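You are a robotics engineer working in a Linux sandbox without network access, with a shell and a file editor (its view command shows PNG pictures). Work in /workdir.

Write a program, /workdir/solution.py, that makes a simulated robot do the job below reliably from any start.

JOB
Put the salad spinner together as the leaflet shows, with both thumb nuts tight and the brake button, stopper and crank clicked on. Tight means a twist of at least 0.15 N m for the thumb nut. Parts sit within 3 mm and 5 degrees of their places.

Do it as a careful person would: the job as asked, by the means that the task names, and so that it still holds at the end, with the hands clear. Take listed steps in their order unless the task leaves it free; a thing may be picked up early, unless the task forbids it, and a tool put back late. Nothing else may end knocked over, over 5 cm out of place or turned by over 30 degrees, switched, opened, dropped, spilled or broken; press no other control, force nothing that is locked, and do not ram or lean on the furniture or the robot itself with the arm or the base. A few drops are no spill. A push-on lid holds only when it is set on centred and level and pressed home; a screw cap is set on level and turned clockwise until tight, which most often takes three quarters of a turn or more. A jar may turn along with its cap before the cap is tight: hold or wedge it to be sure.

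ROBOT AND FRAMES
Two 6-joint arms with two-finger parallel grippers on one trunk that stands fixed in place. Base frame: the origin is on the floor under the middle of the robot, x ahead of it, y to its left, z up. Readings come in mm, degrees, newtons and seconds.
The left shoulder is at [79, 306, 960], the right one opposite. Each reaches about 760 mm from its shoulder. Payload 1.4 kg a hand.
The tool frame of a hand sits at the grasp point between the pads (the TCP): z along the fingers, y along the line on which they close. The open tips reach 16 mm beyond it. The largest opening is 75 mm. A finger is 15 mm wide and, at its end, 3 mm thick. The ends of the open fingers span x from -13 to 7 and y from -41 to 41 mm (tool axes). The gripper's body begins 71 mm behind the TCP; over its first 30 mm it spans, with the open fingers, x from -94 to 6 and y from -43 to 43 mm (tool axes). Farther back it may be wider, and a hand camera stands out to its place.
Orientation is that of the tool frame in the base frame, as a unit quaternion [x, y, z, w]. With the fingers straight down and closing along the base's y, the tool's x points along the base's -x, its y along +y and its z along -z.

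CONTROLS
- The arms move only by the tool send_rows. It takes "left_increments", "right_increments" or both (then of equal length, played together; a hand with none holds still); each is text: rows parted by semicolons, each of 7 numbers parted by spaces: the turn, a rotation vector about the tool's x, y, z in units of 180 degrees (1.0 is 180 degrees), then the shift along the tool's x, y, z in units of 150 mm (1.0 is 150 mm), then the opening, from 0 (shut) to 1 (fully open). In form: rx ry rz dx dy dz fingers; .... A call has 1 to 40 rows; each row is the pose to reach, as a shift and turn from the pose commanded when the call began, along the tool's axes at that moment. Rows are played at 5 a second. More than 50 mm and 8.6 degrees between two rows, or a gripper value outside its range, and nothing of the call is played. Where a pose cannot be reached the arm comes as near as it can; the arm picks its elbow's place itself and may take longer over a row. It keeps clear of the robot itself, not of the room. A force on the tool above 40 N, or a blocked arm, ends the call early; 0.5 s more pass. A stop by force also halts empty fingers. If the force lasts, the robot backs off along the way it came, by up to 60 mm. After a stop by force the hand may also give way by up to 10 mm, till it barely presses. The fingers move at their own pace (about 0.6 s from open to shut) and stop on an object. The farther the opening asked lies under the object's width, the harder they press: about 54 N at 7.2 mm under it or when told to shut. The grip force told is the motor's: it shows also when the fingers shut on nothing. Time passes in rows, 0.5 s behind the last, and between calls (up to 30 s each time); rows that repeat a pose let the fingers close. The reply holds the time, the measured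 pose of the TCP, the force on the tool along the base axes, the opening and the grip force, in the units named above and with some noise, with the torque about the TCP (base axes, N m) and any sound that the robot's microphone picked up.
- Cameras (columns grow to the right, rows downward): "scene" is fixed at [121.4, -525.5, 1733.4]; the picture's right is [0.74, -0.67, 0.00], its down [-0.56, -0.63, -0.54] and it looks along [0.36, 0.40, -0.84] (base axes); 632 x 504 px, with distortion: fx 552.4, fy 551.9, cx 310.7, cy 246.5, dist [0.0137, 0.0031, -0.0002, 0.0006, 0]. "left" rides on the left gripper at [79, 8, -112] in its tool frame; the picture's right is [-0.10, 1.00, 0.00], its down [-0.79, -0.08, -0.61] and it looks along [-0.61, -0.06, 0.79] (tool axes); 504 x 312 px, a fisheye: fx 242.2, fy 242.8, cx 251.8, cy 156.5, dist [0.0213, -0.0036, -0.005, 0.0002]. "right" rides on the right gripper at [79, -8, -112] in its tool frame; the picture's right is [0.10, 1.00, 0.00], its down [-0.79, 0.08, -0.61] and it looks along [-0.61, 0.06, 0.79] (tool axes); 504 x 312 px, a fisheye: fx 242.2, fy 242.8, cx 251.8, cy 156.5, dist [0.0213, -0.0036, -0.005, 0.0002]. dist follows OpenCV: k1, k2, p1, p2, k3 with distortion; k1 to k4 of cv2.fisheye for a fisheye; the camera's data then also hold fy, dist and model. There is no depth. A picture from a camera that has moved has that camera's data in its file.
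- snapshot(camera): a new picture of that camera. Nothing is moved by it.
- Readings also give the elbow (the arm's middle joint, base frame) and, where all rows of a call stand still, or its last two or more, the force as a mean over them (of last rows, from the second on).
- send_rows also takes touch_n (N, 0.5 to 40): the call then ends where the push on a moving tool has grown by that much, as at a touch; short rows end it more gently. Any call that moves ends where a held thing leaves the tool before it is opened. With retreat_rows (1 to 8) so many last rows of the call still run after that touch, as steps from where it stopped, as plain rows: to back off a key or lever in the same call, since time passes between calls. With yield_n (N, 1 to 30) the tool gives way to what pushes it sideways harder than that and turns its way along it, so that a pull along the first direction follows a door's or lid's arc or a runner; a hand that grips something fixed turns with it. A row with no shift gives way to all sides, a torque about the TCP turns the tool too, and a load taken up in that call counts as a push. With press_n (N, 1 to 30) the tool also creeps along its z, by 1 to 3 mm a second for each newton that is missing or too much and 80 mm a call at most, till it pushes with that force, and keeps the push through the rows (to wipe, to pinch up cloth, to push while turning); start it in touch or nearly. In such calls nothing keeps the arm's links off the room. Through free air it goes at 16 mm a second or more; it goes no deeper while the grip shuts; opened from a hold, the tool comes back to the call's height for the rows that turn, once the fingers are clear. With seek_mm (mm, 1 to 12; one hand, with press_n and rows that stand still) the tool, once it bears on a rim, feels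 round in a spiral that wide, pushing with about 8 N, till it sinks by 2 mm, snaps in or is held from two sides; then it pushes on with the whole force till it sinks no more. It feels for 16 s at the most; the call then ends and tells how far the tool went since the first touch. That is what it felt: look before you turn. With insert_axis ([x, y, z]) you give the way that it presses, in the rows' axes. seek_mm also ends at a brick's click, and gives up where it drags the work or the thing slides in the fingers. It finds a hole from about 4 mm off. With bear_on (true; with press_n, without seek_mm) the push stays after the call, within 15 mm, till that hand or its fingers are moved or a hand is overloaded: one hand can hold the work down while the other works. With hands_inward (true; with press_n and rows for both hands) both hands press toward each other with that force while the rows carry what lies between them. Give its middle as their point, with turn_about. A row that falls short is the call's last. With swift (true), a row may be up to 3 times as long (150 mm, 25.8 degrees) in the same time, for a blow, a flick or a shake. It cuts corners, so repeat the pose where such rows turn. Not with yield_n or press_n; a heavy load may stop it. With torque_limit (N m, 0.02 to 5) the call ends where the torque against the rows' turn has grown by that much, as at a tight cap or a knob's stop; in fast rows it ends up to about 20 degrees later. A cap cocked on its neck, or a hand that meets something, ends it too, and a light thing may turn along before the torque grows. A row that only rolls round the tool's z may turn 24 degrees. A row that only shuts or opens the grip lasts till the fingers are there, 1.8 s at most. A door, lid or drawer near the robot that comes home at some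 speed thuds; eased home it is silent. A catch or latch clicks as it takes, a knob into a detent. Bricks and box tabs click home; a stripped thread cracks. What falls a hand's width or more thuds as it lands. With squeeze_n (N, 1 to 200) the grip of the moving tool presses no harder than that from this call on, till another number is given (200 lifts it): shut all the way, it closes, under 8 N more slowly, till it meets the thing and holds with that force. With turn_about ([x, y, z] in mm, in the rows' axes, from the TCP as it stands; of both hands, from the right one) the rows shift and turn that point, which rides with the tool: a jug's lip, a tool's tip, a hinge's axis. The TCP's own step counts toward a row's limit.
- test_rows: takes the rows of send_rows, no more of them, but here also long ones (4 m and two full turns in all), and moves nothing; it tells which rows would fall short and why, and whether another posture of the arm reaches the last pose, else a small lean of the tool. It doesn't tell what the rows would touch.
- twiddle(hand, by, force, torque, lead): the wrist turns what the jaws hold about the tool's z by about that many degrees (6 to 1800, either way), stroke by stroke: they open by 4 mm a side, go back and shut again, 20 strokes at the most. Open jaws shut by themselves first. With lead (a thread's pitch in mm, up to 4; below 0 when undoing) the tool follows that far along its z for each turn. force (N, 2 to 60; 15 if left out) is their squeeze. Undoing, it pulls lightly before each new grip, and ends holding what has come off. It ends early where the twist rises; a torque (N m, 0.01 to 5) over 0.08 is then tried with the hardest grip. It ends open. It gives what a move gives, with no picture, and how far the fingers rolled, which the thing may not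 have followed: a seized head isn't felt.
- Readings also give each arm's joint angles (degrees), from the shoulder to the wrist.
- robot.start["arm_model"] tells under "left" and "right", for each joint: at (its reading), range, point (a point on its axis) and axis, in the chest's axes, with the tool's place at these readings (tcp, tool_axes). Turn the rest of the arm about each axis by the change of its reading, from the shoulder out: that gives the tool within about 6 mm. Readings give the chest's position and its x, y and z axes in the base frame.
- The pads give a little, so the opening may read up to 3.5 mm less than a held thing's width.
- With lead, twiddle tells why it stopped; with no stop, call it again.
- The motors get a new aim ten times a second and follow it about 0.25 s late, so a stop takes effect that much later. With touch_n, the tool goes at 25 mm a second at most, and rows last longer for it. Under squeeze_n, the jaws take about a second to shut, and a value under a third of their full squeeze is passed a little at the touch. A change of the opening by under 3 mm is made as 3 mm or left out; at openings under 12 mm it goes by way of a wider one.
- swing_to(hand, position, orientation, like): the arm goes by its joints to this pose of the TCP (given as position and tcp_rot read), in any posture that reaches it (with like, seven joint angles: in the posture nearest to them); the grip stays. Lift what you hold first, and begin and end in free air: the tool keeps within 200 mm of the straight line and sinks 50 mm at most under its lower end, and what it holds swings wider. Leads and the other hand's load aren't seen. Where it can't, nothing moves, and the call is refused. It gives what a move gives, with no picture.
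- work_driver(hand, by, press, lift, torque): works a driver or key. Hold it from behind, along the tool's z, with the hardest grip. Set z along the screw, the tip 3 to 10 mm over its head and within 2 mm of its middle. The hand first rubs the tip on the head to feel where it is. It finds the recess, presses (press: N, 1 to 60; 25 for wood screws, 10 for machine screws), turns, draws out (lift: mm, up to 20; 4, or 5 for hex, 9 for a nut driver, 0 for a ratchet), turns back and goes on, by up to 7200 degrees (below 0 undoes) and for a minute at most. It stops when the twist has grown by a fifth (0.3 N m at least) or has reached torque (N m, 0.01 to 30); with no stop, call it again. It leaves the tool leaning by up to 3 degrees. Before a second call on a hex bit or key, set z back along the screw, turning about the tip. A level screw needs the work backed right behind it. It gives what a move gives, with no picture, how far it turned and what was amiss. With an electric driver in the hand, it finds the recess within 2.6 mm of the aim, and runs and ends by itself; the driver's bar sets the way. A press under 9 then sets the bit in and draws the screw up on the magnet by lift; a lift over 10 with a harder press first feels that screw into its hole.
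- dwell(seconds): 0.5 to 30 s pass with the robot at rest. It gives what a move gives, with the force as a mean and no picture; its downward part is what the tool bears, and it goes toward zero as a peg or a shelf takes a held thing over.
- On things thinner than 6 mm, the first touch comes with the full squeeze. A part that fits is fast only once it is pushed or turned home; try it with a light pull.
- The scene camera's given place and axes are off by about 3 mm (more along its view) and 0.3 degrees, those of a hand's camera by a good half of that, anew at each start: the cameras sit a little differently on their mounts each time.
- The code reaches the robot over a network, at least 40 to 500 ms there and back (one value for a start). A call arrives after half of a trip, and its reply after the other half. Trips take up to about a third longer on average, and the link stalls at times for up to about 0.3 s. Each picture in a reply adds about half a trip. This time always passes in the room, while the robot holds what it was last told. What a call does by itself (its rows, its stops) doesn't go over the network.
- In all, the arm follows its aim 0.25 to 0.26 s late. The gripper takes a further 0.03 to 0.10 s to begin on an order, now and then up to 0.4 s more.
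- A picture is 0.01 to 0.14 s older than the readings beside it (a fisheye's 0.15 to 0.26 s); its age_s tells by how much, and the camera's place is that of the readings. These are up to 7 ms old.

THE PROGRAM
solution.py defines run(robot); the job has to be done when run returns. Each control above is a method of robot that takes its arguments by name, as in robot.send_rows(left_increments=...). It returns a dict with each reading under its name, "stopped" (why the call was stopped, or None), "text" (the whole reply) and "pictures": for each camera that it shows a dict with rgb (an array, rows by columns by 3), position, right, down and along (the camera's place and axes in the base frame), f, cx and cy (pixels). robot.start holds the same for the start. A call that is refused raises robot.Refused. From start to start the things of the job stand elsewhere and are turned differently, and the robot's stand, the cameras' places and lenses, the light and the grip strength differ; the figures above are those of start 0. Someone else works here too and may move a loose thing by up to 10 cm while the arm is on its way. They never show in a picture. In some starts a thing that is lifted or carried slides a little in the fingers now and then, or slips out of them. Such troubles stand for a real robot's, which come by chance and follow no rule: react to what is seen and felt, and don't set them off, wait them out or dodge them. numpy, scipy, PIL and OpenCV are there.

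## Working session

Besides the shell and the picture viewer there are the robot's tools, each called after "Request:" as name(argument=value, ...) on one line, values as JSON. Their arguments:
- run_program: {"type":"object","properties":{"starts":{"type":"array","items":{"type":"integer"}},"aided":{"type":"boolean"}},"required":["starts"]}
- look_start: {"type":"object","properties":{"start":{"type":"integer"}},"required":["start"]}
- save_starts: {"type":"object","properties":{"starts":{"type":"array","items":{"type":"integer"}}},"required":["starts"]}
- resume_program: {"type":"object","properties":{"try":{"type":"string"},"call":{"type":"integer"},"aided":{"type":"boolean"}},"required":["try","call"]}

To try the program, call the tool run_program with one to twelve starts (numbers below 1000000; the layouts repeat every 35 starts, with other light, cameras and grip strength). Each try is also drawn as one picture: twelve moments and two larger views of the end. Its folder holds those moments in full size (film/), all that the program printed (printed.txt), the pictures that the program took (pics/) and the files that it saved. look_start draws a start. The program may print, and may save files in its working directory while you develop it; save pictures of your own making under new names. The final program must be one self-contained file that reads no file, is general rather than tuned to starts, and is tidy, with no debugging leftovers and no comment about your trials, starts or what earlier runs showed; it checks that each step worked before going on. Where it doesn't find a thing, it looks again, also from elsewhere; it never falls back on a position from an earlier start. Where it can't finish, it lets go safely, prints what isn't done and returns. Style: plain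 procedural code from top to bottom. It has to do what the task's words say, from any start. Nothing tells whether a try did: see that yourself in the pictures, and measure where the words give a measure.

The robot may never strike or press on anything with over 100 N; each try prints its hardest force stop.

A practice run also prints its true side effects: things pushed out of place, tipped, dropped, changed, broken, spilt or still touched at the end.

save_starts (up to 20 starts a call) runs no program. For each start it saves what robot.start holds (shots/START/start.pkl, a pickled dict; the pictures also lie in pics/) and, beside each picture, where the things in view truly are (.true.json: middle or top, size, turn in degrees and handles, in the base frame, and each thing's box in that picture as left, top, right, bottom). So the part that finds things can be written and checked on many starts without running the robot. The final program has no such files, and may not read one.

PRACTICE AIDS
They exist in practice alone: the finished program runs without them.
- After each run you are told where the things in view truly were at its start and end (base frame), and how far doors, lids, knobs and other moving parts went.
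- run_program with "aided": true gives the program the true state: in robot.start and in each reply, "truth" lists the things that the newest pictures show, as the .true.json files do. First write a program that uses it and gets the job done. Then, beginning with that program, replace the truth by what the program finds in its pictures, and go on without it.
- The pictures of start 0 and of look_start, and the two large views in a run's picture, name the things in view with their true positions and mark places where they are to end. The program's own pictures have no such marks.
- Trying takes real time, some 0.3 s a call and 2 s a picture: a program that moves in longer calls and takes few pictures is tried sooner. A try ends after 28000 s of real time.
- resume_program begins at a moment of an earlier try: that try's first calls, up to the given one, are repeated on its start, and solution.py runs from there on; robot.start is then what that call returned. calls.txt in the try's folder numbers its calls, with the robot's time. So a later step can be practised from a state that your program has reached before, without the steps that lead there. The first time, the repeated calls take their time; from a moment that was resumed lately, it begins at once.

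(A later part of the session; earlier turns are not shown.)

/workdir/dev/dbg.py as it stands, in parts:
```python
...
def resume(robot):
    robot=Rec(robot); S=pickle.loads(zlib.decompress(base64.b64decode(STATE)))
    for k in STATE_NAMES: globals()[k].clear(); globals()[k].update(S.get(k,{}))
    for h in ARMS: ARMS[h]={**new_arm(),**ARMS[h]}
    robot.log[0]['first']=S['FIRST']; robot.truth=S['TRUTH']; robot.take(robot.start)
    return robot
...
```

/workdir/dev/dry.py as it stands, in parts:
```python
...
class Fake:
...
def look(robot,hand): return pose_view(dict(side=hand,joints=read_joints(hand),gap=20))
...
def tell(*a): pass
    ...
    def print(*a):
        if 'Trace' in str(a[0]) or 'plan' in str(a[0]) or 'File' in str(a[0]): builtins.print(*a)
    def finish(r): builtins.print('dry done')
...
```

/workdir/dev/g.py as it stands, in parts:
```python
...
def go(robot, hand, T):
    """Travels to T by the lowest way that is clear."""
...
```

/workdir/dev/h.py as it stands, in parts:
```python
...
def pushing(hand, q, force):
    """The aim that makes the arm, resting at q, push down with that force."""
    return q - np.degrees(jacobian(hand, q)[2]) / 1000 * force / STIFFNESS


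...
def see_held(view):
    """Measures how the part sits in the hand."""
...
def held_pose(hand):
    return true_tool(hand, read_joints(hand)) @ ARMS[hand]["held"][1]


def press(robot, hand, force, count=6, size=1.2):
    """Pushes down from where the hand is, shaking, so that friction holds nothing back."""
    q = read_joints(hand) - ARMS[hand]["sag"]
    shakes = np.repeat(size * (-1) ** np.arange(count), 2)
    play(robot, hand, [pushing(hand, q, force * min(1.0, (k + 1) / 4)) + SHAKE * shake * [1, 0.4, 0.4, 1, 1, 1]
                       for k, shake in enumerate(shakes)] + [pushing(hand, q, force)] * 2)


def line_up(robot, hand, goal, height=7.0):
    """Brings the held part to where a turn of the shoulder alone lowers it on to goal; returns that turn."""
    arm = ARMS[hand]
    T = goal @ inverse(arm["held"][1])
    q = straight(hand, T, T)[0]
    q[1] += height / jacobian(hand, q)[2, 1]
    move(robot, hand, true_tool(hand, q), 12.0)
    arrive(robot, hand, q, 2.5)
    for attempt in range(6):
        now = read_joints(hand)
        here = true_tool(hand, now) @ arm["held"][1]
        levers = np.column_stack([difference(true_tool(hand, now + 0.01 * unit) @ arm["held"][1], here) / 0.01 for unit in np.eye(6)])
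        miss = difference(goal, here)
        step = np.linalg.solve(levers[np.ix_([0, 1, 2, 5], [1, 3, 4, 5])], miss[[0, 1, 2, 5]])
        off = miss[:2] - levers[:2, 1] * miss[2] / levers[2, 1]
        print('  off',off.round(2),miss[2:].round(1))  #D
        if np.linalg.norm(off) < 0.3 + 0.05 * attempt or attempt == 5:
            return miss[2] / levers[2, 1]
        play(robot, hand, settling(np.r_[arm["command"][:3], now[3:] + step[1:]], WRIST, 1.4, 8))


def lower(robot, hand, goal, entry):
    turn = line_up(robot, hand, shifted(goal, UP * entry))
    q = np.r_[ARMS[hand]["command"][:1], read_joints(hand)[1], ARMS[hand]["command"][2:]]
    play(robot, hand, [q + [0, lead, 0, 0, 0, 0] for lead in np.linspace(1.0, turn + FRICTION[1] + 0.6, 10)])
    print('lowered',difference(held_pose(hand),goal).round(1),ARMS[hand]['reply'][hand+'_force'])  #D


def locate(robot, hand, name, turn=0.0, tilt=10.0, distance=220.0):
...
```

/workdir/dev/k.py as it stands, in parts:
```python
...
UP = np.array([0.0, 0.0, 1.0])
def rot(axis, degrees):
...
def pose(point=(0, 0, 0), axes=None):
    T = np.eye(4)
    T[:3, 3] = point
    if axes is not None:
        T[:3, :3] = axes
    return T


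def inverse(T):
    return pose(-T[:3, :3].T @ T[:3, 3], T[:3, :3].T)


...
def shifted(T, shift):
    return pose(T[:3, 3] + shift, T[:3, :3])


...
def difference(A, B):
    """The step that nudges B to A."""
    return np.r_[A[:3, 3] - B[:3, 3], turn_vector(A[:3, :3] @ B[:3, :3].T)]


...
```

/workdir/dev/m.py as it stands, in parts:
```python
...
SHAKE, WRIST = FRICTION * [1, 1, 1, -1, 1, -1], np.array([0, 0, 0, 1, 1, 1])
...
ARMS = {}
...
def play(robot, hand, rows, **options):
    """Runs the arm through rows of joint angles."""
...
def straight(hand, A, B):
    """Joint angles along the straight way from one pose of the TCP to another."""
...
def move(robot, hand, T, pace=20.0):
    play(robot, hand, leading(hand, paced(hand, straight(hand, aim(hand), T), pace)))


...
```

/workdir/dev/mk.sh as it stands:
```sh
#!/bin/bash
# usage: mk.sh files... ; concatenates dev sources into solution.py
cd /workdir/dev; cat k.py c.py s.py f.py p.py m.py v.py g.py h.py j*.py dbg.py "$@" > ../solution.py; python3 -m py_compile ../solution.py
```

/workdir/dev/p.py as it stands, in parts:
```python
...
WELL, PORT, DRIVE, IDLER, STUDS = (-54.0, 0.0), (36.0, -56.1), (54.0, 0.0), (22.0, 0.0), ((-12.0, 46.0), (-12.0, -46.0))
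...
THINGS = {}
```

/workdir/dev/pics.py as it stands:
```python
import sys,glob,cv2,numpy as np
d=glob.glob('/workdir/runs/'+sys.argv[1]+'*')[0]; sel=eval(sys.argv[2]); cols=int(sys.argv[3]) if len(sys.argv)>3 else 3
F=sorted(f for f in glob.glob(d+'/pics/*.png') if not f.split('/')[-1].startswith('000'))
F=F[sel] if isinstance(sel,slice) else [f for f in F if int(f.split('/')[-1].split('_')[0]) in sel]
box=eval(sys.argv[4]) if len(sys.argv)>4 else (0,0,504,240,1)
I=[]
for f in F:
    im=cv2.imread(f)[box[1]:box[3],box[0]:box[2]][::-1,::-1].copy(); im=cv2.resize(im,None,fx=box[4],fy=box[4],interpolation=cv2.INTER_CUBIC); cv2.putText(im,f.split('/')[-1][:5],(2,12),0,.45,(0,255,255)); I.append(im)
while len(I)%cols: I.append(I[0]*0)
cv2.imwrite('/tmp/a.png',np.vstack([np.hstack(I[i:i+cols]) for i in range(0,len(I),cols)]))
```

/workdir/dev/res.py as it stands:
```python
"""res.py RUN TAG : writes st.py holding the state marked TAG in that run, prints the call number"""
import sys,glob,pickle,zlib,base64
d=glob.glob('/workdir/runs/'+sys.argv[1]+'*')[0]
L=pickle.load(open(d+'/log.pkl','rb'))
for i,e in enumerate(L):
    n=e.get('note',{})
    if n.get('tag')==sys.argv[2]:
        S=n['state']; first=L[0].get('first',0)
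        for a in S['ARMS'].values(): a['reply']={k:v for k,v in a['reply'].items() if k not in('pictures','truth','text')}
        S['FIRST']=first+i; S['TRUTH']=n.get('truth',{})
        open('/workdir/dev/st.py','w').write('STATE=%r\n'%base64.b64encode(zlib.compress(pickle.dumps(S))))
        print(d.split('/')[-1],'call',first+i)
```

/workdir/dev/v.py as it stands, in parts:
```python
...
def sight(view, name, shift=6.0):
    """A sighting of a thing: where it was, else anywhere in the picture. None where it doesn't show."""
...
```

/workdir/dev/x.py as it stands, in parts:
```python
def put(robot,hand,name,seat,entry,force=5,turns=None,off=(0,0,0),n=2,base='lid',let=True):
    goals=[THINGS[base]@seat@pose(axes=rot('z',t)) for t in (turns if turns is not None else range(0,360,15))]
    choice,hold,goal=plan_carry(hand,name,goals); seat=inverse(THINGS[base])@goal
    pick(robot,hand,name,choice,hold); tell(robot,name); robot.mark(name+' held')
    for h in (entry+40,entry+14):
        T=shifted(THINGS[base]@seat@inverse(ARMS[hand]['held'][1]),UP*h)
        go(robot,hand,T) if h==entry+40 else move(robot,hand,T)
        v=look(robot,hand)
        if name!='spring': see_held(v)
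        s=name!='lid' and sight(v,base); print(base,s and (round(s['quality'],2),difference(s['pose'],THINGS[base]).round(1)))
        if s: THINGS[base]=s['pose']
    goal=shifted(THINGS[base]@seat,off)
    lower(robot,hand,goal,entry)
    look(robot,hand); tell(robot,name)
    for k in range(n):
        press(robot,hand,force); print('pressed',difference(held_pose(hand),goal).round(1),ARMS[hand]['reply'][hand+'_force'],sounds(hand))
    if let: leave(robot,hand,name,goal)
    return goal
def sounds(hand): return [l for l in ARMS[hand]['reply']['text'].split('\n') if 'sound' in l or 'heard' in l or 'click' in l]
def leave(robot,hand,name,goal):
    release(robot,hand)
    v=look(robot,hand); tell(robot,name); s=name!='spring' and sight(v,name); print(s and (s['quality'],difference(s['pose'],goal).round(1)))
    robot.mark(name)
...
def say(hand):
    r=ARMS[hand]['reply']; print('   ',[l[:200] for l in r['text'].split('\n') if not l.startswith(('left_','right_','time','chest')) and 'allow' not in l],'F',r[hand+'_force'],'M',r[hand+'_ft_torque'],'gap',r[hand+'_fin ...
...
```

View /tmp/a.png

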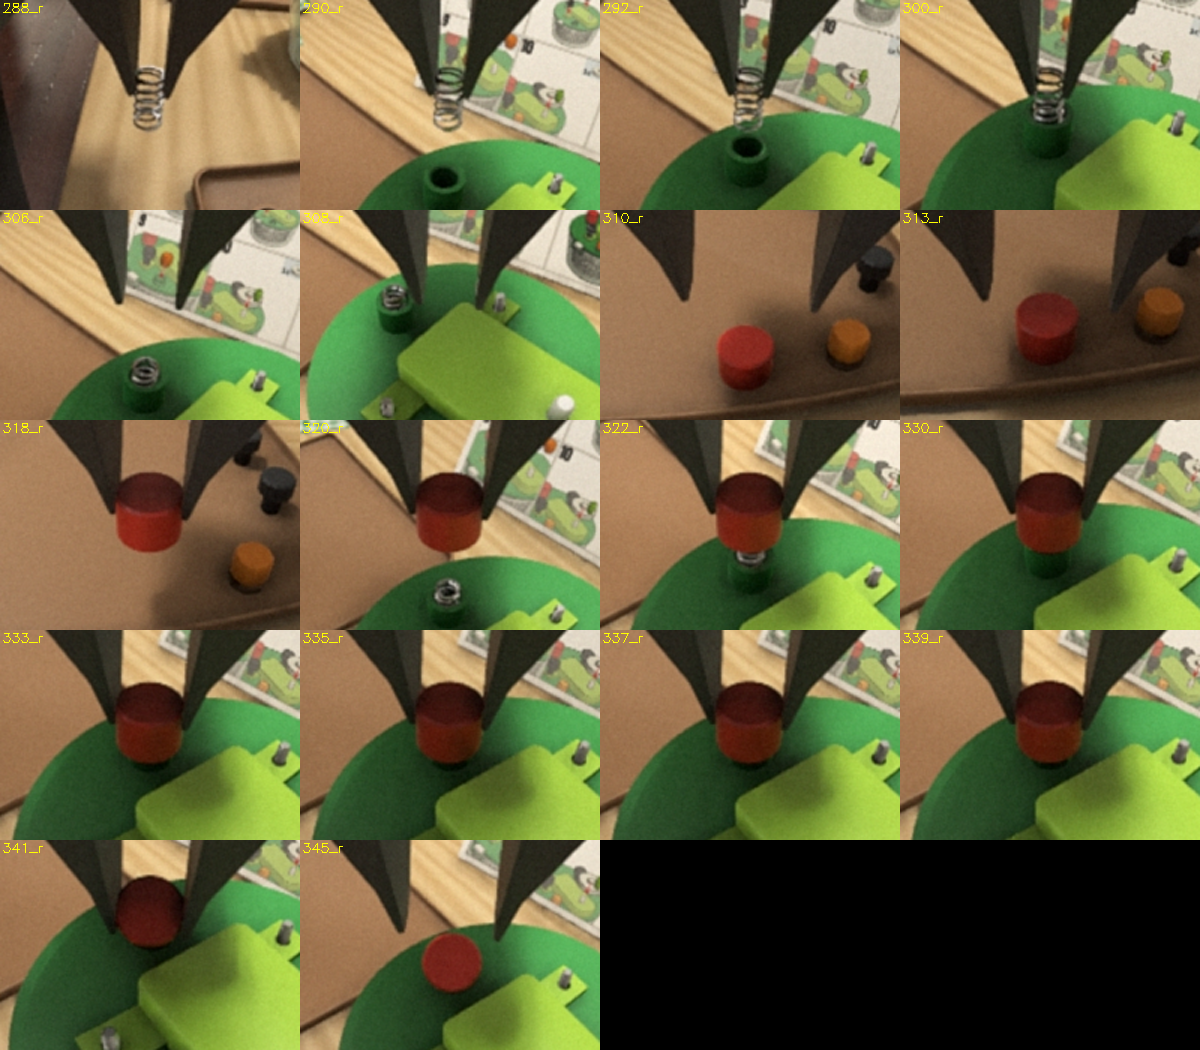

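```bash
cd /workdir/dev; python3 - <<'EOF'
s=open('h.py').read()
a=s.index('def press('); b=s.index('def line_up')
s=s[:a]+'''def press(robot, hand, goal, force, sink=0.0, count=6):
    """Takes the held part so much farther down toward goal and pushes there, shaking off the joints' friction.

    Returns how far above goal the part ends.
    """
    arm = ARMS[hand]
    T = shifted(goal, UP * (held_pose(hand)[2, 3] - goal[2, 3] - sink)) @ inverse(arm["held"][1])
    last = pushing(hand, straight(hand, T, T)[0] - arm["sag"], force)
    shares = np.minimum(1.0, np.arange(1, 2 * count + 1) / count)
    shakes = np.repeat(np.linspace(1.3, 0.9, count) * (-1) ** np.arange(count), 2)
    play(robot, hand, [arm["command"] + share * (last - arm["command"]) + shake * SHAKE
                       for share, shake in zip(shares, shakes)] + [last] * 2)
    return held_pose(hand)[2, 3] - goal[2, 3]


'''+s[b:]
open('h.py','w').write(s)
s=open('x.py').read()
s=s.replace('''    for k in range(n):
        press(robot,hand,force); print''','''    for k in range(n):
        press(robot,hand,goal,force*(k>0),min(8,max(0,held_pose(hand)[2,3]-goal[2,3]))); print''')
open('x.py','w').write(s)
EOF
python3 res.py 028 spring
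cat > r2.py <<'EOF'
def force_home(robot,hand,name,goal,names):
        for f in (6,10,14,18,22,26,30):
            press(robot,hand,goal,f,0,4); print('pressed',f,difference(held_pose(hand),goal).round(1)); say(hand); snd=sounds(hand); look(robot,hand); tell(robot,*names)
            if snd: break
        press(robot,hand,goal,0,0,4); print('eased',difference(held_pose(hand),goal).round(1))
        leave(robot,hand,name,goal)
def run(robot):
    robot = resume(robot)
    try:
        hand='right'; arm=ARMS[hand]; del THINGS['spring']
        locate(robot,hand,'lid',0,10,200)
        goal=put(robot,hand,'button',pose(WELL+(5,)),12,force=2,let=False,n=2)
        force_home(robot,hand,'button',goal,['button','spring'])
        locate(robot,hand,'lid',0,10,200)
        goal=put(robot,hand,'stopper',pose(PORT+(-0.6,)),8,force=2,let=False,n=2)
        force_home(robot,hand,'stopper',goal,['stopper'])
        locate(robot,hand,'lid',0,10,200); tell(robot,'drive gear','lid')
        rel=robot.truth['white drive gear']['yaw']-robot.truth['spinner lid']['yaw']
        goal=put(robot,hand,'crank',pose(DRIVE+(19,),rot('z',rel)),13,force=2,let=False,n=2,turns=range(0,360,60))
        force_home(robot,hand,'crank',goal,['crank','drive gear'])
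    except Exception:
        print(traceback.format_exc()[-700:])
    finish(robot)
EOF
./mk.sh st.py x.py r2.py; python3 dry.py st.py x.py r2.py
```

```text
028_start33 call 260
plan button cost 1.0 q [-10.  14.  53. -85.   0.  -1.] [ 36.  47. -27. -38.   2.   6.] tilt 16
plan stopper cost 6.6 q [-22.  29.  30. -61.   0.  -1.] [ 33.  39. -12. -30.   0.  13.] tilt 0
plan crank cost 3.4 q [-18.  56. -19. -42.  -7. -68.] [ 24.  39. -15. -33.  -2. -20.] tilt 8
dry done
```

Request:
resume_program(try="028_start33", call=260, aided=true)

```text
start 33: the program ran to its end; ended at 685 s after 39 calls; force stops 0; side effects: spinner brake is still touched; picture: runs/029_start33/film.png
truly, at the start (base frame, mm): spinner bowl middle [386.0, -59.0, 790.0], turned -95.0 degrees; spinner basket middle [460.0, 267.0, 792.0], turned -91.0 degrees; spinner lid middle [449.0, -284.0, 758.0], turned -85.0 degrees; yellow pinion middle [335.0, 304.0, 755.0], turned -91.0 degrees; blue idler gear middle [334.0, 234.0, 755.0], turned -91.0 degrees; white drive gear middle [332.0, 149.0, 766.0], turned -91.0 degrees; gear cover middle [458.0, 125.0, 753.0], turned -91.0 degrees; brake spring middle [257.0, -209.0, 753.0], turned -109.0 degrees; thumb nut middle [445.0, -431.0, 758.0], turned -85.0 degrees; thumb nut middle [387.0, -435.0, 758.0], turned -85.0 degrees; crank wheel middle [518.0, -424.0, 761.0], turned -85.0 degrees; brake button middle [325.0, -345.0, 754.0], turned -85.0 degrees; rinse stopper middle [330.0, -402.0, 754.0], turned -85.0 degrees; second spinner tray middle [425.0, -332.0, 747.0], turned -85.0 degrees; first spinner tray middle [413.0, 208.0, 748.0], turned -91.0 degrees
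truly, at the end (base frame, mm): spinner bowl middle [453.0, -68.0, 790.0], turned -95.0 degrees; spinner basket middle [459.0, -68.0, 798.0], turned -122.0 degrees; spinner lid middle [453.0, -67.0, 838.0], turned -95.0 degrees; white drive gear middle [454.0, -121.0, 850.0], turned -113.0 degrees; gear cover middle [456.0, -95.0, 843.0], turned -95.0 degrees; brake spring middle [463.0, -14.0, 847.0], turned -160.0 degrees; thumb nut middle [445.0, -431.0, 758.0], turned -85.0 degrees; thumb nut middle [387.0, -435.0, 758.0], turned -85.0 degrees; crank wheel middle [518.0, -424.0, 761.0], turned -85.0 degrees; brake button middle [464.0, -14.0, 854.0], turned -29.0 degrees; rinse stopper middle [330.0, -402.0, 754.0], turned -85.0 degrees; first spinner tray middle [414.0, 208.0, 748.0], turned -91.0 degrees; salad spinner leaflet middle [742.0, -30.0, 873.0], turned -83.0 degrees; second spinner tray middle [425.0, -332.0, 747.0], turned -85.0 degrees; green napkin middle [571.0, 508.0, 757.0], its own corners [[652.0, 569.0, 741.0], [596.0, 468.0, 741.0], [578.0, 362.0, 741.0], [459.0, 589.0, 741.0]], 40% lying open
 %s" % (hand, arm["reply"]["stopped"] or "out of reach"))
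<run_path>.Trouble: the right arm was stopped: stopped in row 8 (right hand): the arm was blocked; the commanded pose is now the measured one
```

```bash
cd /workdir/dev; grep -v -e arrive -e '  off' ../runs/029_start33/out.txt | cut -c1-250
```

```text
locate lid q0.85 [ 0.8 -1.5 -0.  -0.1  0.2  0.9]
plan button cost 1.0 q [-10.  14.  53. -85.   0.  -1.] [ 36.  47. -26. -38.   3.   7.] tilt 16
pick look button q0.82 [-0.4  0.6 -0.  -0.  -0.   0. ]
pick look button q0.82 [-0.4  0.7 -0.  -0.  -0.  -0. ]
landed [-4.3  0.3 -2.6  0.   1.   0.1]
gap 26.4 moved [-0.9  1.1 -0.   0.   0.1  0. ]
held button q0.81 [-1.   0.4  0.  -0.2  0.  -0. ]
  true button [326.0, -345.0, 805.0] yaw -84.0 tilt 0 [795.0, 816.0]
== button held call 271 t 624.2
held button q0.57 [ 0.2 -0.2  0.  -0.3 -0.2 -0. ]
lid (0.74, array([ 0.4,  0.5,  0.7,  0.3, -0.1, -0.2]))
held button q0.55 [-0.3 -0.1 -0.   0.2 -0.1 -0. ]
lid (0.79, array([-0.4, -0.6, -0.3,  0.1, -0.1, -0.1]))
lowered [-1.3 -0.8 10.9 -0.3  0.3  0.1] [-2.1, -1.3, 2.8]
  true button [463.0, -15.0, 862.0] yaw -29.0 tilt 0 [852.0, 873.0]
pressed [-0.3  0.   3.7 -0.   0.2  0.1] [2.5, 0.5, 2.5] ['heard: snap']
pressed [-0.8  0.6  3.3  0.1 -0.   0.1] [1.3, 1.5, 4.4] []
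pressed 6 [-0.7  0.1  2.3  0.1  0.1  0. ]
    [] F [0.2, 0.5, 6.5] M [-0.03, 0.02, 0.01] gap 26.4 z 873.6
  true button [464.0, -14.0, 854.0] yaw -29.0 tilt 0 [843.0, 864.0]
  true spring [463.0, -14.0, 847.0] yaw -160.0 tilt 0 [834.0, 860.0]
pressed 10 [-1.1 -0.4  1.2  0.1  0.2  0.1]
    [] F [0.7, -0.1, 8.5] M [0.02, 0.02, -0.04] gap 26.4 z 872.5
  true button [464.0, -14.0, 854.0] yaw -29.0 tilt 0 [843.0, 864.0]
  true spring [463.0, -14.0, 847.0] yaw -160.0 tilt 0 [834.0, 860.0]
pressed 14 [-1.8  0.1 -0.  -0.   0.3  0.2]
    [] F [-0.6, -0.7, 13.3] M [0.01, -0.05, 0.0] gap 26.4 z 871.2
  true button [464.0, -14.0, 854.0] yaw -29.0 tilt 0 [843.0, 864.0]
  true spring [463.0, -14.0, 847.0] yaw -160.0 tilt 0 [834.0, 860.0]
pressed 18 [-2.6  0.1 -0.9 -0.2  0.4  0.3]
    [] F [-0.7, -1.8, 17.9] M [0.01, -0.01, 0.02] gap 26.4 z 870.3
  true button [464.0, -14.0, 854.0] yaw -29.0 tilt 0 [843.0, 864.0]
  true spring [463.0, -14.0, 847.0] yaw -160.0 tilt 0 [834.0, 860.0]
pressed 22 [-3.6 -1.4 -3.4 -0.3  0.7  0.2]
    [] F [1.3, 0.6, 22.6] M [0.0, 0.07, -0.02] gap 26.4 z 867.8
  true button [464.0, -14.0, 854.0] yaw -29.0 tilt 0 [843.0, 864.0]
  true spring [463.0, -14.0, 847.0] yaw -160.0 tilt 0 [834.0, 860.0]
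pressed 26 [-4.6 -1.4 -4.4 -0.3  0.8  0.2]
    [] F [0.0, -0.2, 25.9] M [0.1, -0.09, -0.05] gap 26.4 z 866.8
  true button [464.0, -14.0, 854.0] yaw -29.0 tilt 0 [843.0, 864.0]
  true spring [463.0, -14.0, 847.0] yaw -160.0 tilt 0 [834.0, 860.0]
ot,*names)
    ~~~~~^^^^^^^^^^^^^^^^^^^^^^^
  File "solution.py", line 1025, in press
    play(robot, hand, [arm["command"] + share * (last - arm["command"]) + shake * SHAKE
    ~~~~^^^^^^^^^^^^^^^^^^^^^^^^^^^^^^^^^^^^^^^^^^^^^^^^^^^^^^^^^^^^^^^^^^^^^^^^^^^^^^^
                       for share, shake in zip(shares, shakes)] + [last] * 2)
                       ^^^^^^^^^^^^^^^^^^^^^^^^^^^^^^^^^^^^^^^^^^^^^^^^^^^^^^
  File "solution.py", line 518, in play
    raise Trouble("the %s arm was stopped: %s" % (hand, arm["reply"]["stopped"] or "out of reach"))
<run_path>.Trouble: the right arm was stopped: stopped in row 8 (right hand): the arm was blocked; the commanded pose is now the measured one
```

```bash
cd /workdir/dev; python3 - <<'EOF'
s=open('x.py').read()
s=s.replace("""difference(held_pose(hand),goal).round(1),ARMS[hand]['reply'][hand+'_force'],sounds(hand))
""","""difference(held_pose(hand),goal).round(1),ARMS[hand]['reply'][hand+'_force'],sounds(hand)); ARMS[hand]['snd']=ARMS[hand].get('snd',[])*(k>0)+sounds(hand)
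""")
open('x.py','w').write(s)
s=open('r2.py').read()
s=s.replace("for f in (6,10,14,18,22,26,30):","for f in (6,10,14,18,22,25)[:1 if ARMS[hand]['snd'] else 9]:").replace("WELL+(5,)),12","WELL+(9,)),8")
open('r2.py','w').write(s)
EOF
./mk.sh st.py x.py r2.py; python3 dry.py st.py x.py r2.py
```

```text
plan button cost 1.0 q [-10.  14.  53. -85.   0.  -1.] [ 36.  47. -27. -37.   2.   6.] tilt 16
plan stopper cost 6.6 q [-22.  29.  30. -61.   0.  -1.] [ 33.  39. -12. -30.   0.  13.] tilt 0
plan crank cost 3.4 q [-18.  56. -19. -42.  -7. -68.] [ 24.  39. -15. -33.  -2. -20.] tilt 8
dry done
```

Request:
resume_program(try="028_start33", call=260, aided=true)

```text
start 33: the program ran to its end; ended at 819 s after 105 calls; force stops 0; side effects: none; picture: runs/030_start33/film.png
truly, at the start (base frame, mm): spinner bowl middle [386.0, -59.0, 790.0], turned -95.0 degrees; spinner basket middle [460.0, 267.0, 792.0], turned -91.0 degrees; spinner lid middle [449.0, -284.0, 758.0], turned -85.0 degrees; yellow pinion middle [335.0, 304.0, 755.0], turned -91.0 degrees; blue idler gear middle [334.0, 234.0, 755.0], turned -91.0 degrees; white drive gear middle [332.0, 149.0, 766.0], turned -91.0 degrees; gear cover middle [458.0, 125.0, 753.0], turned -91.0 degrees; brake spring middle [257.0, -209.0, 753.0], turned -109.0 degrees; thumb nut middle [445.0, -431.0, 758.0], turned -85.0 degrees; thumb nut middle [387.0, -435.0, 758.0], turned -85.0 degrees; crank wheel middle [518.0, -424.0, 761.0], turned -85.0 degrees; brake button middle [325.0, -345.0, 754.0], turned -85.0 degrees; rinse stopper middle [330.0, -402.0, 754.0], turned -85.0 degrees; second spinner tray middle [425.0, -332.0, 747.0], turned -85.0 degrees; first spinner tray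 middle [413.0, 208.0, 748.0], turned -91.0 degrees
truly, at the end (base frame, mm): spinner bowl middle [453.0, -68.0, 790.0], turned -95.0 degrees; spinner basket middle [459.0, -68.0, 798.0], turned -122.0 degrees; spinner lid middle [453.0, -68.0, 838.0], turned -95.0 degrees; white drive gear middle [455.0, -122.0, 850.0], turned -113.0 degrees; gear cover middle [456.0, -95.0, 843.0], turned -95.0 degrees; thumb nut middle [445.0, -431.0, 758.0], turned -85.0 degrees; thumb nut middle [387.0, -435.0, 758.0], turned -85.0 degrees; crank wheel middle [455.0, -122.0, 873.0], turned 5.0 degrees; brake button middle [464.0, -14.0, 854.0], turned -30.0 degrees; rinse stopper middle [400.0, -99.0, 845.0], turned -45.0 degrees; second spinner tray middle [425.0, -332.0, 747.0], turned -85.0 degrees; salad spinner leaflet middle [742.0, -30.0, 873.0], turned -83.0 degrees; first spinner tray middle [414.0, 208.0, 748.0], turned -91.0 degrees; green napkin middle [571.0, 508.0, 757.0], its own corners [[652.0, 569.0, 741.0], [596.0, 468.0, 741.0], [578.0, 362.0, 741.0], [459.0, 589.0, 741.0]], 40% lying open
== crank call 365 t 818.9
```

```bash
cd /workdir/dev; grep -v -e arrive -e '  off' ../runs/030_start33/out.txt | cut -c1-250;  python3 pics.py 030 "slice(7,40)" 5 "(172,60,332,190,1.5)"
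```

```text
locate lid q0.87 [ 0.7 -1.5 -0.   0.   0.3  1. ]
plan button cost 1.0 q [-10.  14.  53. -85.   0.  -1.] [ 36.  46. -27. -37.   3.   8.] tilt 16
pick look button q0.76 [-0.2  0.7 -0.  -0.  -0.   0. ]
pick look button q0.79 [-0.5  0.2 -0.  -0.  -0.  -0. ]
landed [-3.7  0.5 -1.8 -0.   0.8  0.1]
gap 26.4 moved [-0.6  0.8  0.5  0.  -0.1 -0.2]
held button q0.86 [-0.7  0.1  0.  -0.3 -0.6 -0. ]
  true button [326.0, -345.0, 804.0] yaw -85.0 tilt 0 [794.0, 815.0]
== button held call 271 t 624.2
held button q0.65 [ 0.2 -0.2  0.  -0.5 -0.1 -0. ]
lid (0.78, array([-0.2, -0.3,  0.6,  0.4,  0.8,  0.8]))
held button q0.55 [-0.2 -0.1  0.  -0.3  0.1  0. ]
lid (0.91, array([-0.3,  0.5,  0.1,  0.1, -1.1, -1.2]))
lowered [-0.7 -0.7  3.3 -0.3  0.3 -0. ] [-0.7, -0.9, 0.4]
  true button [463.0, -15.0, 858.0] yaw -30.0 tilt 0 [848.0, 869.0]
pressed [-0.2  0.2 -0.5 -0.1  0.2 -0.1] [1.6, 0.7, 0.8] ['heard: snap']
pressed [ 0.1 -0.1 -1.1 -0.1  0.2 -0. ] [1.2, 1.3, 2.6] []
pressed 6 [-0.5 -0.1 -1.8 -0.1  0.2 -0.1]
    [] F [0.3, -0.6, 4.7] M [-0.01, -0.02, 0.04] gap 26.4 z 874.7
  true button [463.0, -14.0, 854.0] yaw -30.0 tilt 0 [843.0, 864.0]
  true spring [463.0, -14.0, 847.0] yaw -161.0 tilt 0 [834.0, 860.0]
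eased [ 0.1  0.2 -0.6  0.   0.  -0.1]
  true button [463.0, -14.0, 854.0] yaw -30.0 tilt 0 [843.0, 864.0]
(0.5339105339105342, array([-0.2, -0.4, -0.6, -0.5,  0.2, -0.1]))
== button call 292 t 673.8
locate lid q0.86 [ 1.7 -1.3 -0.3 -0.3  0.2  0.3]
plan stopper cost 6.6 q [-22.  29.  30. -61.   0.  -1.] [ 30.  39. -12. -29.   0. -12.] tilt 0
pick look stopper q0.89 [-0.4  0.7 -0.  -0.   0.  -0. ]
pick look stopper q0.82 [ 0.4  0.7 -0.  -0.  -0.   0. ]
landed [-2.9  0.2 -0.5 -0.1  0.5  0.1]
gap 20.4 moved [-0.5  0.4 -0.1 -0.   0.  -0.1]
held stopper q0.91 [-0.2 -0.3  0.  -0.1  0.1 -0. ]
  true stopper [330.0, -402.0, 803.0] yaw -85.0 tilt 0 [793.0, 813.0]
== stopper held call 304 t 699.1
held stopper q0.86 [-0.3 -0.2  0.  -0.1  0.1  0. ]
lid (0.83, array([ 0.2, -1.9, -0.9,  0.2, -0.1, -0.2]))
held stopper q0.87 [-0.  -0.1 -0.   0.  -0.  -0. ]
lid (0.85, array([-0.5,  1.3, -0.1,  0.1, -0.2,  0.1]))
lowered [-0.7 -0.3  4.6 -0.2  0.2 -0.1] [-1.9, 1.0, 0.8]
  true stopper [400.0, -100.0, 850.0] yaw -45.0 tilt 1 [839.0, 860.0]
pressed [-0.1  0.4  2.  -0.1  0.3 -0.1] [0.6, 0.7, 1.6] []
pressed [-0.2  0.5  1.7 -0.1  0.2 -0.1] [0.5, 0.4, 2.4] []
pressed 6 [-0.2  0.4  1.2 -0.1  0.2 -0. ]
    [] F [-0.1, 0.7, 5.7] M [0.0, 0.04, 0.04] gap 20.4 z 862.8
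  true stopper [400.0, -99.0, 846.0] yaw -45.0 tilt 0 [836.0, 856.0]
pressed 10 [-0.1  0.1  0.4 -0.1  0.2 -0.1]
    [] F [-0.1, 0.7, 8.5] M [0.01, 0.0, 0.01] gap 20.4 z 862.1
  true stopper [400.0, -99.0, 846.0] yaw -45.0 tilt 0 [836.0, 856.0]
pressed 14 [-0.5 -0.4 -0.5 -0.2  0.3 -0.1]
    [] F [0.1, 1.0, 14.8] M [0.01, 0.02, 0.0] gap 20.4 z 861.1
  true stopper [400.0, -100.0, 846.0] yaw -45.0 tilt 0 [836.0, 856.0]
pressed 18 [-0.7  0.1 -2.2 -0.1  0.3 -0.1]
    ['heard: snap'] F [0.3, -0.7, 16.5] M [0.0, 0.05, -0.04] gap 20.4 z 859.4
  true stopper [400.0, -99.0, 845.0] yaw -45.0 tilt 0 [835.0, 855.0]
eased [-0.3  0.7  0.6  0.1  0.1 -0.1]
  true stopper [400.0, -99.0, 845.0] yaw -45.0 tilt 0 [835.0, 855.0]
(0.8658008658008655, array([-0. ,  0.3,  0.8, -0.3,  0.2, -0. ]))
== stopper call 330 t 752.0
locate lid q0.87 [-0.7  2.6  0.4 -0.3  0.3  0.4]
  true drive gear [454.0, -122.0, 850.0] yaw -113.0 tilt 0 [834.0, 866.0]
  true lid [453.0, -68.0, 838.0] yaw -95.0 tilt 0 [824.0, 852.0]
plan crank cost 3.9 q [-18.  56. -19. -42.  -7. -68.] [ 24.  39. -15. -33.  -2. -18.] tilt 8
pick look crank q0.81 [ 1.3  2.2 -0.  -0.   0.   1.4]
pick look crank q0.80 [ 0.8  1.1  0.  -0.   0.  -0.1]
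landed [-1.2 -0.1  1.5  0.2  0.   0. ]
gap 50.6 moved [-0.9 -0.9 -2.1  0.1  0.  -0. ]
held crank q0.84 [ 0.7  0.5  0.  -0.3  0.1 -1.8]
  true crank [515.0, -424.0, 806.0] yaw -85.0 tilt 1 [788.0, 824.0]
== crank held call 341 t 773.3
held crank q0.53 [ 0.1  0.4 -0.   0.1 -1.1  2. ]
lid (0.92, array([ 0.9, -0.9, -0.4,  0.4, -0.1, -0.2]))
held crank q0.60 [-0.1 -0.1  0.   0.4  0.6  0.3]
lid (0.74, array([ 0.2, -0.8, -0.2, -0. ,  0.3, -0.1]))
lowered [-1.4 -0.2  6.8 -0.3  0.6  0.1] [-2.4, -1.3, -0.6]
  true crank [454.0, -123.0, 878.0] yaw 5.0 tilt 1 [860.0, 897.0]
pressed [ 0.1  0.4  3.6 -0.   0.1  0.1] [1.5, 1.0, 1.4] []
pressed [ 0.1  0.3  3.   0.1 -0.  -0. ] [1.8, 0.4, 2.5] []
pressed 6 [-0.2  0.4  2.2  0.   0.1 -0. ]
    [] F [-1.9, -0.1, 2.8] M [0.04, 0.0, 0.0] gap 50.6 z 875.4
  true crank [455.0, -122.0, 874.0] yaw 5.0 tilt 0 [856.0, 892.0]
  true drive gear [455.0, -122.0, 850.0] yaw -113.0 tilt 0 [834.0, 866.0]
pressed 10 [-0.1  0.   1.4 -0.   0.1 -0.1]
    [] F [0.3, -0.3, 8.8] M [0.08, 0.01, 0.05] gap 50.6 z 874.7
  true crank [455.0, -122.0, 874.0] yaw 5.0 tilt 0 [856.0, 892.0]
  true drive gear [455.0, -122.0, 850.0] yaw -113.0 tilt 0 [834.0, 866.0]
pressed 14 [-0.3 -0.3  0.6 -0.   0.2 -0.1]
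    [] F [0.7, 0.7, 13.5] M [0.05, 0.01, 0.01] gap 50.6 z 873.9
  true crank [455.0, -122.0, 874.0] yaw 5.0 tilt 0 [856.0, 892.0]
  true drive gear [455.0, -122.0, 850.0] yaw -113.0 tilt 0 [834.0, 866.0]
pressed 18 [-0.5 -0.3 -1.1 -0.1  0.2  0. ]
    ['heard: snap'] F [-0.3, -0.8, 16.4] M [0.1, -0.01, -0.02] gap 50.6 z 872.1
  true crank [455.0, -122.0, 873.0] yaw 5.0 tilt 0 [855.0, 891.0]
  true drive gear [455.0, -122.0, 850.0] yaw -113.0 tilt 0 [834.0, 866.0]
eased [ 0.   0.1  2.3  0.2 -0.  -0.1]
  true crank [455.0, -122.0, 873.0] yaw 5.0 tilt 0 [856.0, 891.0]
(0.7578586990351697, array([ 0.2, -0.2,  2.5, -0.3, -0.2, -3.3]))
== crank call 365 t 818.9
```

View /tmp/a.png

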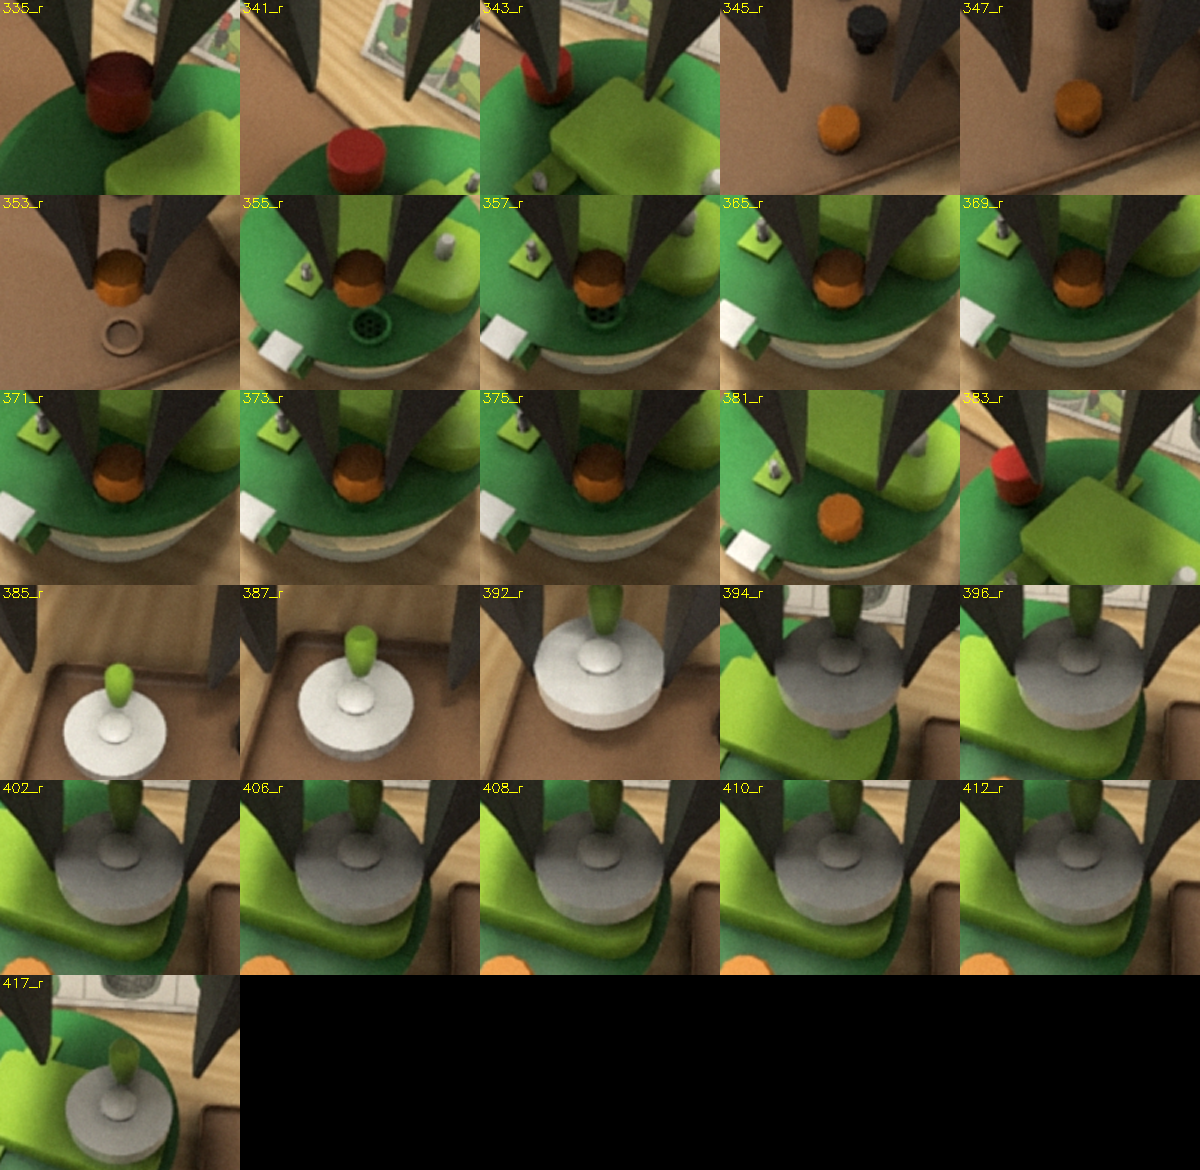

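```bash
cd /workdir/dev
python3 res.py 030 "crank held"
cat > r2.py <<'EOF'
def run(robot):
    robot = resume(robot)
    try:
        hand='right'; arm=ARMS[hand]
        rel=lambda: robot.truth['white drive gear']['yaw']-robot.truth['spinner lid']['yaw']
        first=True
        for dyaw,off in ((10,(0,0)),(20,(0,0)),(30,(0,0)),(-20,(0,0)),(0,(1.5,0)),(0,(-1.5,0)),(0,(0,1.5)),(0,(0,-1.5)),(0,(0,2.5)),(0,(2.5,0))):
            y=(rel()+dyaw-100+30)%60-30+100
            seat=pose(DRIVE+(21.5,),rot('z',y))
            T=shifted(THINGS['lid']@seat@inverse(arm['held'][1]),UP*25)
            go(robot,hand,T) if first else move(robot,hand,T)
            v=look(robot,hand)
            if first: see_held(v); THINGS['lid']=sight(v,'lid')['pose']
            first=False
            goal=shifted(THINGS['lid']@seat,off+(0,))
            print('--',dyaw,off); lower(robot,hand,goal,10.5)
            for f,s in ((0,4),(2,4),(3,0),(5,0)):
                h=held_pose(hand)[2,3]-goal[2,3]
                h=press(robot,hand,goal,f,min(s,max(h,0))); look(robot,hand); t=robot.truth
                print('  f',f,difference(held_pose(hand),goal).round(1),arm['reply'][hand+'_force'],'crank',t['crank wheel']['yaw'],t['crank wheel']['foot_top_z'],t['crank wheel']['tilt'],'gear',t['white drive gear']['yaw'],t['spinner lid']['centre'])
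                if h<2: break
            press(robot,hand,goal,0,-8,4); press(robot,hand,goal,0,-8,4)
    except Exception:
        print(traceback.format_exc()[-700:])
    finish(robot)
EOF
./mk.sh st.py x.py r2.py
```

```text
030_start33 call 341
```

Request:
resume_program(try="030_start33", call=341, aided=true)

```text
start 33: the program ran to its end; ended at 1106 s after 135 calls; force stops 0; side effects: spinner crank is still touched; picture: runs/031_start33/film.png
truly, at the start (base frame, mm): spinner bowl middle [386.0, -59.0, 790.0], turned -95.0 degrees; spinner basket middle [460.0, 267.0, 792.0], turned -91.0 degrees; spinner lid middle [449.0, -284.0, 758.0], turned -85.0 degrees; yellow pinion middle [335.0, 304.0, 755.0], turned -91.0 degrees; blue idler gear middle [334.0, 234.0, 755.0], turned -91.0 degrees; white drive gear middle [332.0, 149.0, 766.0], turned -91.0 degrees; gear cover middle [458.0, 125.0, 753.0], turned -91.0 degrees; brake spring middle [257.0, -209.0, 753.0], turned -109.0 degrees; thumb nut middle [445.0, -431.0, 758.0], turned -85.0 degrees; thumb nut middle [387.0, -435.0, 758.0], turned -85.0 degrees; crank wheel middle [518.0, -424.0, 761.0], turned -85.0 degrees; brake button middle [325.0, -345.0, 754.0], turned -85.0 degrees; rinse stopper middle [330.0, -402.0, 754.0], turned -85.0 degrees; second spinner tray middle [425.0, -332.0, 747.0], turned -85.0 degrees; first spinner tray middle [413.0, 208.0, 748.0], turned -91.0 degrees
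truly, at the end (base frame, mm): spinner bowl middle [453.0, -68.0, 790.0], turned -95.0 degrees; spinner basket middle [459.0, -68.0, 798.0], turned -122.0 degrees; spinner lid middle [453.0, -68.0, 838.0], turned -95.0 degrees; white drive gear middle [455.0, -122.0, 850.0], turned -113.0 degrees; gear cover middle [457.0, -96.0, 843.0], turned -95.0 degrees; thumb nut middle [445.0, -431.0, 758.0], turned -85.0 degrees; thumb nut middle [387.0, -435.0, 758.0], turned -85.0 degrees; crank wheel middle [459.0, -121.0, 889.0], turned 5.0 degrees; brake button middle [464.0, -15.0, 854.0], turned -30.0 degrees; rinse stopper middle [401.0, -99.0, 845.0], turned -45.0 degrees; second spinner tray middle [425.0, -332.0, 747.0], turned -85.0 degrees; salad spinner leaflet middle [742.0, -30.0, 873.0], turned -83.0 degrees; first spinner tray middle [414.0, 208.0, 748.0], turned -91.0 degrees; green napkin middle [571.0, 508.0, 757.0], its own corners [[652.0, 569.0, 741.0], [596.0, 468.0, 741.0], [578.0, 362.0, 741.0], [459.0, 589.0, 741.0]], 40% lying open
  f 5 [-3.9 -0.9  1.9 -0.5  1.2  0.3] [0.2, 1.3, 0.1] crank 5.0 [857.0, 892.0] 1 gear -113.0 [453.0, -68.0, 838.0]
```

```bash
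cd /workdir/dev; grep -v -e arrive -e '  off' ../runs/031_start33/out.txt | cut -c1-250
```

```text
held crank q0.61 [ 0.1 -1.5  0.  -0.5  0.4  2. ]
-- 10 (0, 0)
lowered [-1.2 -0.9  4.1 -0.4  0.7  0.2] [-2.2, -0.9, -0.9]
  f 0 [-0.5 -0.4  2.2 -0.2  0.2  0.1] [2.3, 0.9, 1.1] crank 15.0 [857.0, 892.0] 0 gear -112.0 [453.0, -68.0, 838.0]
  f 2 [-0.4 -0.5  1.7 -0.2  0.1  0.1] [2.5, 2.3, 3.6] crank 15.0 [857.0, 892.0] 0 gear -112.0 [453.0, -68.0, 838.0]
-- 20 (0, 0)
lowered [-1.5 -0.6  4.5 -0.1  0.9 -0.2] [-2.3, -0.8, 0.2]
  f 0 [-0.9  0.4  2.1 -0.1  0.6 -0.2] [1.2, 1.1, 1.5] crank 26.0 [857.0, 892.0] 0 gear -112.0 [453.0, -68.0, 838.0]
  f 2 [-0.5  0.   1.8  0.   0.4 -0.1] [0.8, 0.7, 1.3] crank 26.0 [857.0, 892.0] 0 gear -112.0 [453.0, -68.0, 838.0]
-- 30 (0, 0)
lowered [-1.1  0.1  6.9 -0.2  0.6  0.1] [-0.9, -0.1, 2.0]
  f 0 [-1.   0.2  2.2  0.   0.3 -0.1] [2.5, 1.1, 0.5] crank -24.0 [857.0, 892.0] 0 gear -112.0 [453.0, -68.0, 838.0]
  f 2 [-0.5 -0.1  1.1  0.1  0.2 -0.1] [0.2, -0.2, 1.5] crank -24.0 [857.0, 892.0] 0 gear -112.0 [453.0, -68.0, 838.0]
-- -20 (0, 0)
lowered [-1.1 -0.3  5.6 -0.   0.6  0.1] [-1.9, -0.2, -0.5]
  f 0 [-0.5  0.3  1.8  0.   0.5  0. ] [2.0, 0.5, 0.4] crank -14.0 [857.0, 892.0] 0 gear -111.0 [453.0, -68.0, 838.0]
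-- 0 (1.5, 0)
lowered [-1.6  0.   8.1  0.1  0.6 -0. ] [-0.3, 1.1, 1.5]
  f 0 [-2.1  0.2  2.4 -0.   0.9 -0. ] [2.0, 1.5, -0.9] crank 6.0 [857.0, 892.0] 0 gear -112.0 [453.0, -68.0, 838.0]
  f 2 [-1.9  0.3  1.3 -0.   0.7  0. ] [2.0, 0.2, 3.4] crank 6.0 [857.0, 892.0] 0 gear -112.0 [453.0, -68.0, 838.0]
-- 0 (-1.5, 0)
lowered [-0.9 -0.2  5.6  0.   0.5 -0. ] [-1.8, -0.1, 0.4]
  f 0 [ 0.3  0.4  1.9 -0.   0.4 -0. ] [0.2, 0.4, 0.7] crank 6.0 [857.0, 892.0] 0 gear -112.0 [453.0, -68.0, 838.0]
-- 0 (0, 1.5)
lowered [-2.2 -0.4  3.9 -0.4  1.1  0. ] [-1.6, -0.8, 1.0]
  f 0 [-0.5 -0.4  1.9 -0.1  0.4  0. ] [1.4, 0.5, 1.3] crank 5.0 [857.0, 892.0] 0 gear -113.0 [453.0, -68.0, 838.0]
-- 0 (0, -1.5)
lowered [-1.5  0.2  7.4 -0.2  0.6  0.1] [-0.9, -0.1, 0.5]
  f 0 [-1.3  0.7  2.1  0.   0.6 -0. ] [-0.2, 0.3, -0.3] crank 5.0 [857.0, 892.0] 0 gear -112.0 [453.0, -68.0, 838.0]
  f 2 [-1.   0.5  1.4  0.1  0.2 -0. ] [2.0, 0.6, 2.2] crank 5.0 [856.0, 892.0] 0 gear -113.0 [453.0, -68.0, 838.0]
-- 0 (0, 2.5)
lowered [-0.1  0.3 10.3  0.1 -0.2  0. ] [-1.2, -0.4, 2.6]
  f 0 [ 0.4  0.3 11.   0.1 -0.4  0.1] [-0.3, -0.9, -0.3] crank 5.0 [866.0, 902.0] 1 gear -113.0 [453.0, -68.0, 838.0]
  f 2 [ 0.3  0.2 10.6  0.  -0.4  0.1] [-0.2, -0.6, 1.8] crank 5.0 [866.0, 902.0] 1 gear -113.0 [453.0, -68.0, 838.0]
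  f 3 [-2.4 -1.4  4.4 -0.5  0.7  0.1] [0.2, 0.0, -1.0] crank 5.0 [859.0, 895.0] 0 gear -113.0 [453.0, -68.0, 838.0]
  f 5 [-2.3 -1.5  1.3 -0.6  0.8  0.1] [0.0, 1.3, 3.4] crank 5.0 [856.0, 892.0] 0 gear -114.0 [453.0, -68.0, 838.0]
-- 0 (2.5, 0)
lowered [ 0.6  0.6 10.1 -0.  -0.3  0.1] [-0.1, -0.4, 3.1]
  f 0 [ 1.2  0.4 11.1  0.  -0.5  0.1] [2.6, 0.1, 3.2] crank 5.0 [866.0, 902.0] 1 gear -113.0 [453.0, -68.0, 838.0]
  f 2 [ 1.1  0.3 10.7 -0.  -0.4  0.2] [1.8, 1.1, 3.0] crank 5.0 [866.0, 902.0] 1 gear -113.0 [453.0, -68.0, 838.0]
  f 3 [-0.9 -0.8 10.6 -0.2  0.   0.3] [1.6, 0.1, 2.5] crank 5.0 [866.0, 901.0] 0 gear -113.0 [453.0, -68.0, 838.0]
  f 5 [-3.9 -0.9  1.9 -0.5  1.2  0.3] [0.2, 1.3, 0.1] crank 5.0 [857.0, 892.0] 1 gear -113.0 [453.0, -68.0, 838.0]
```

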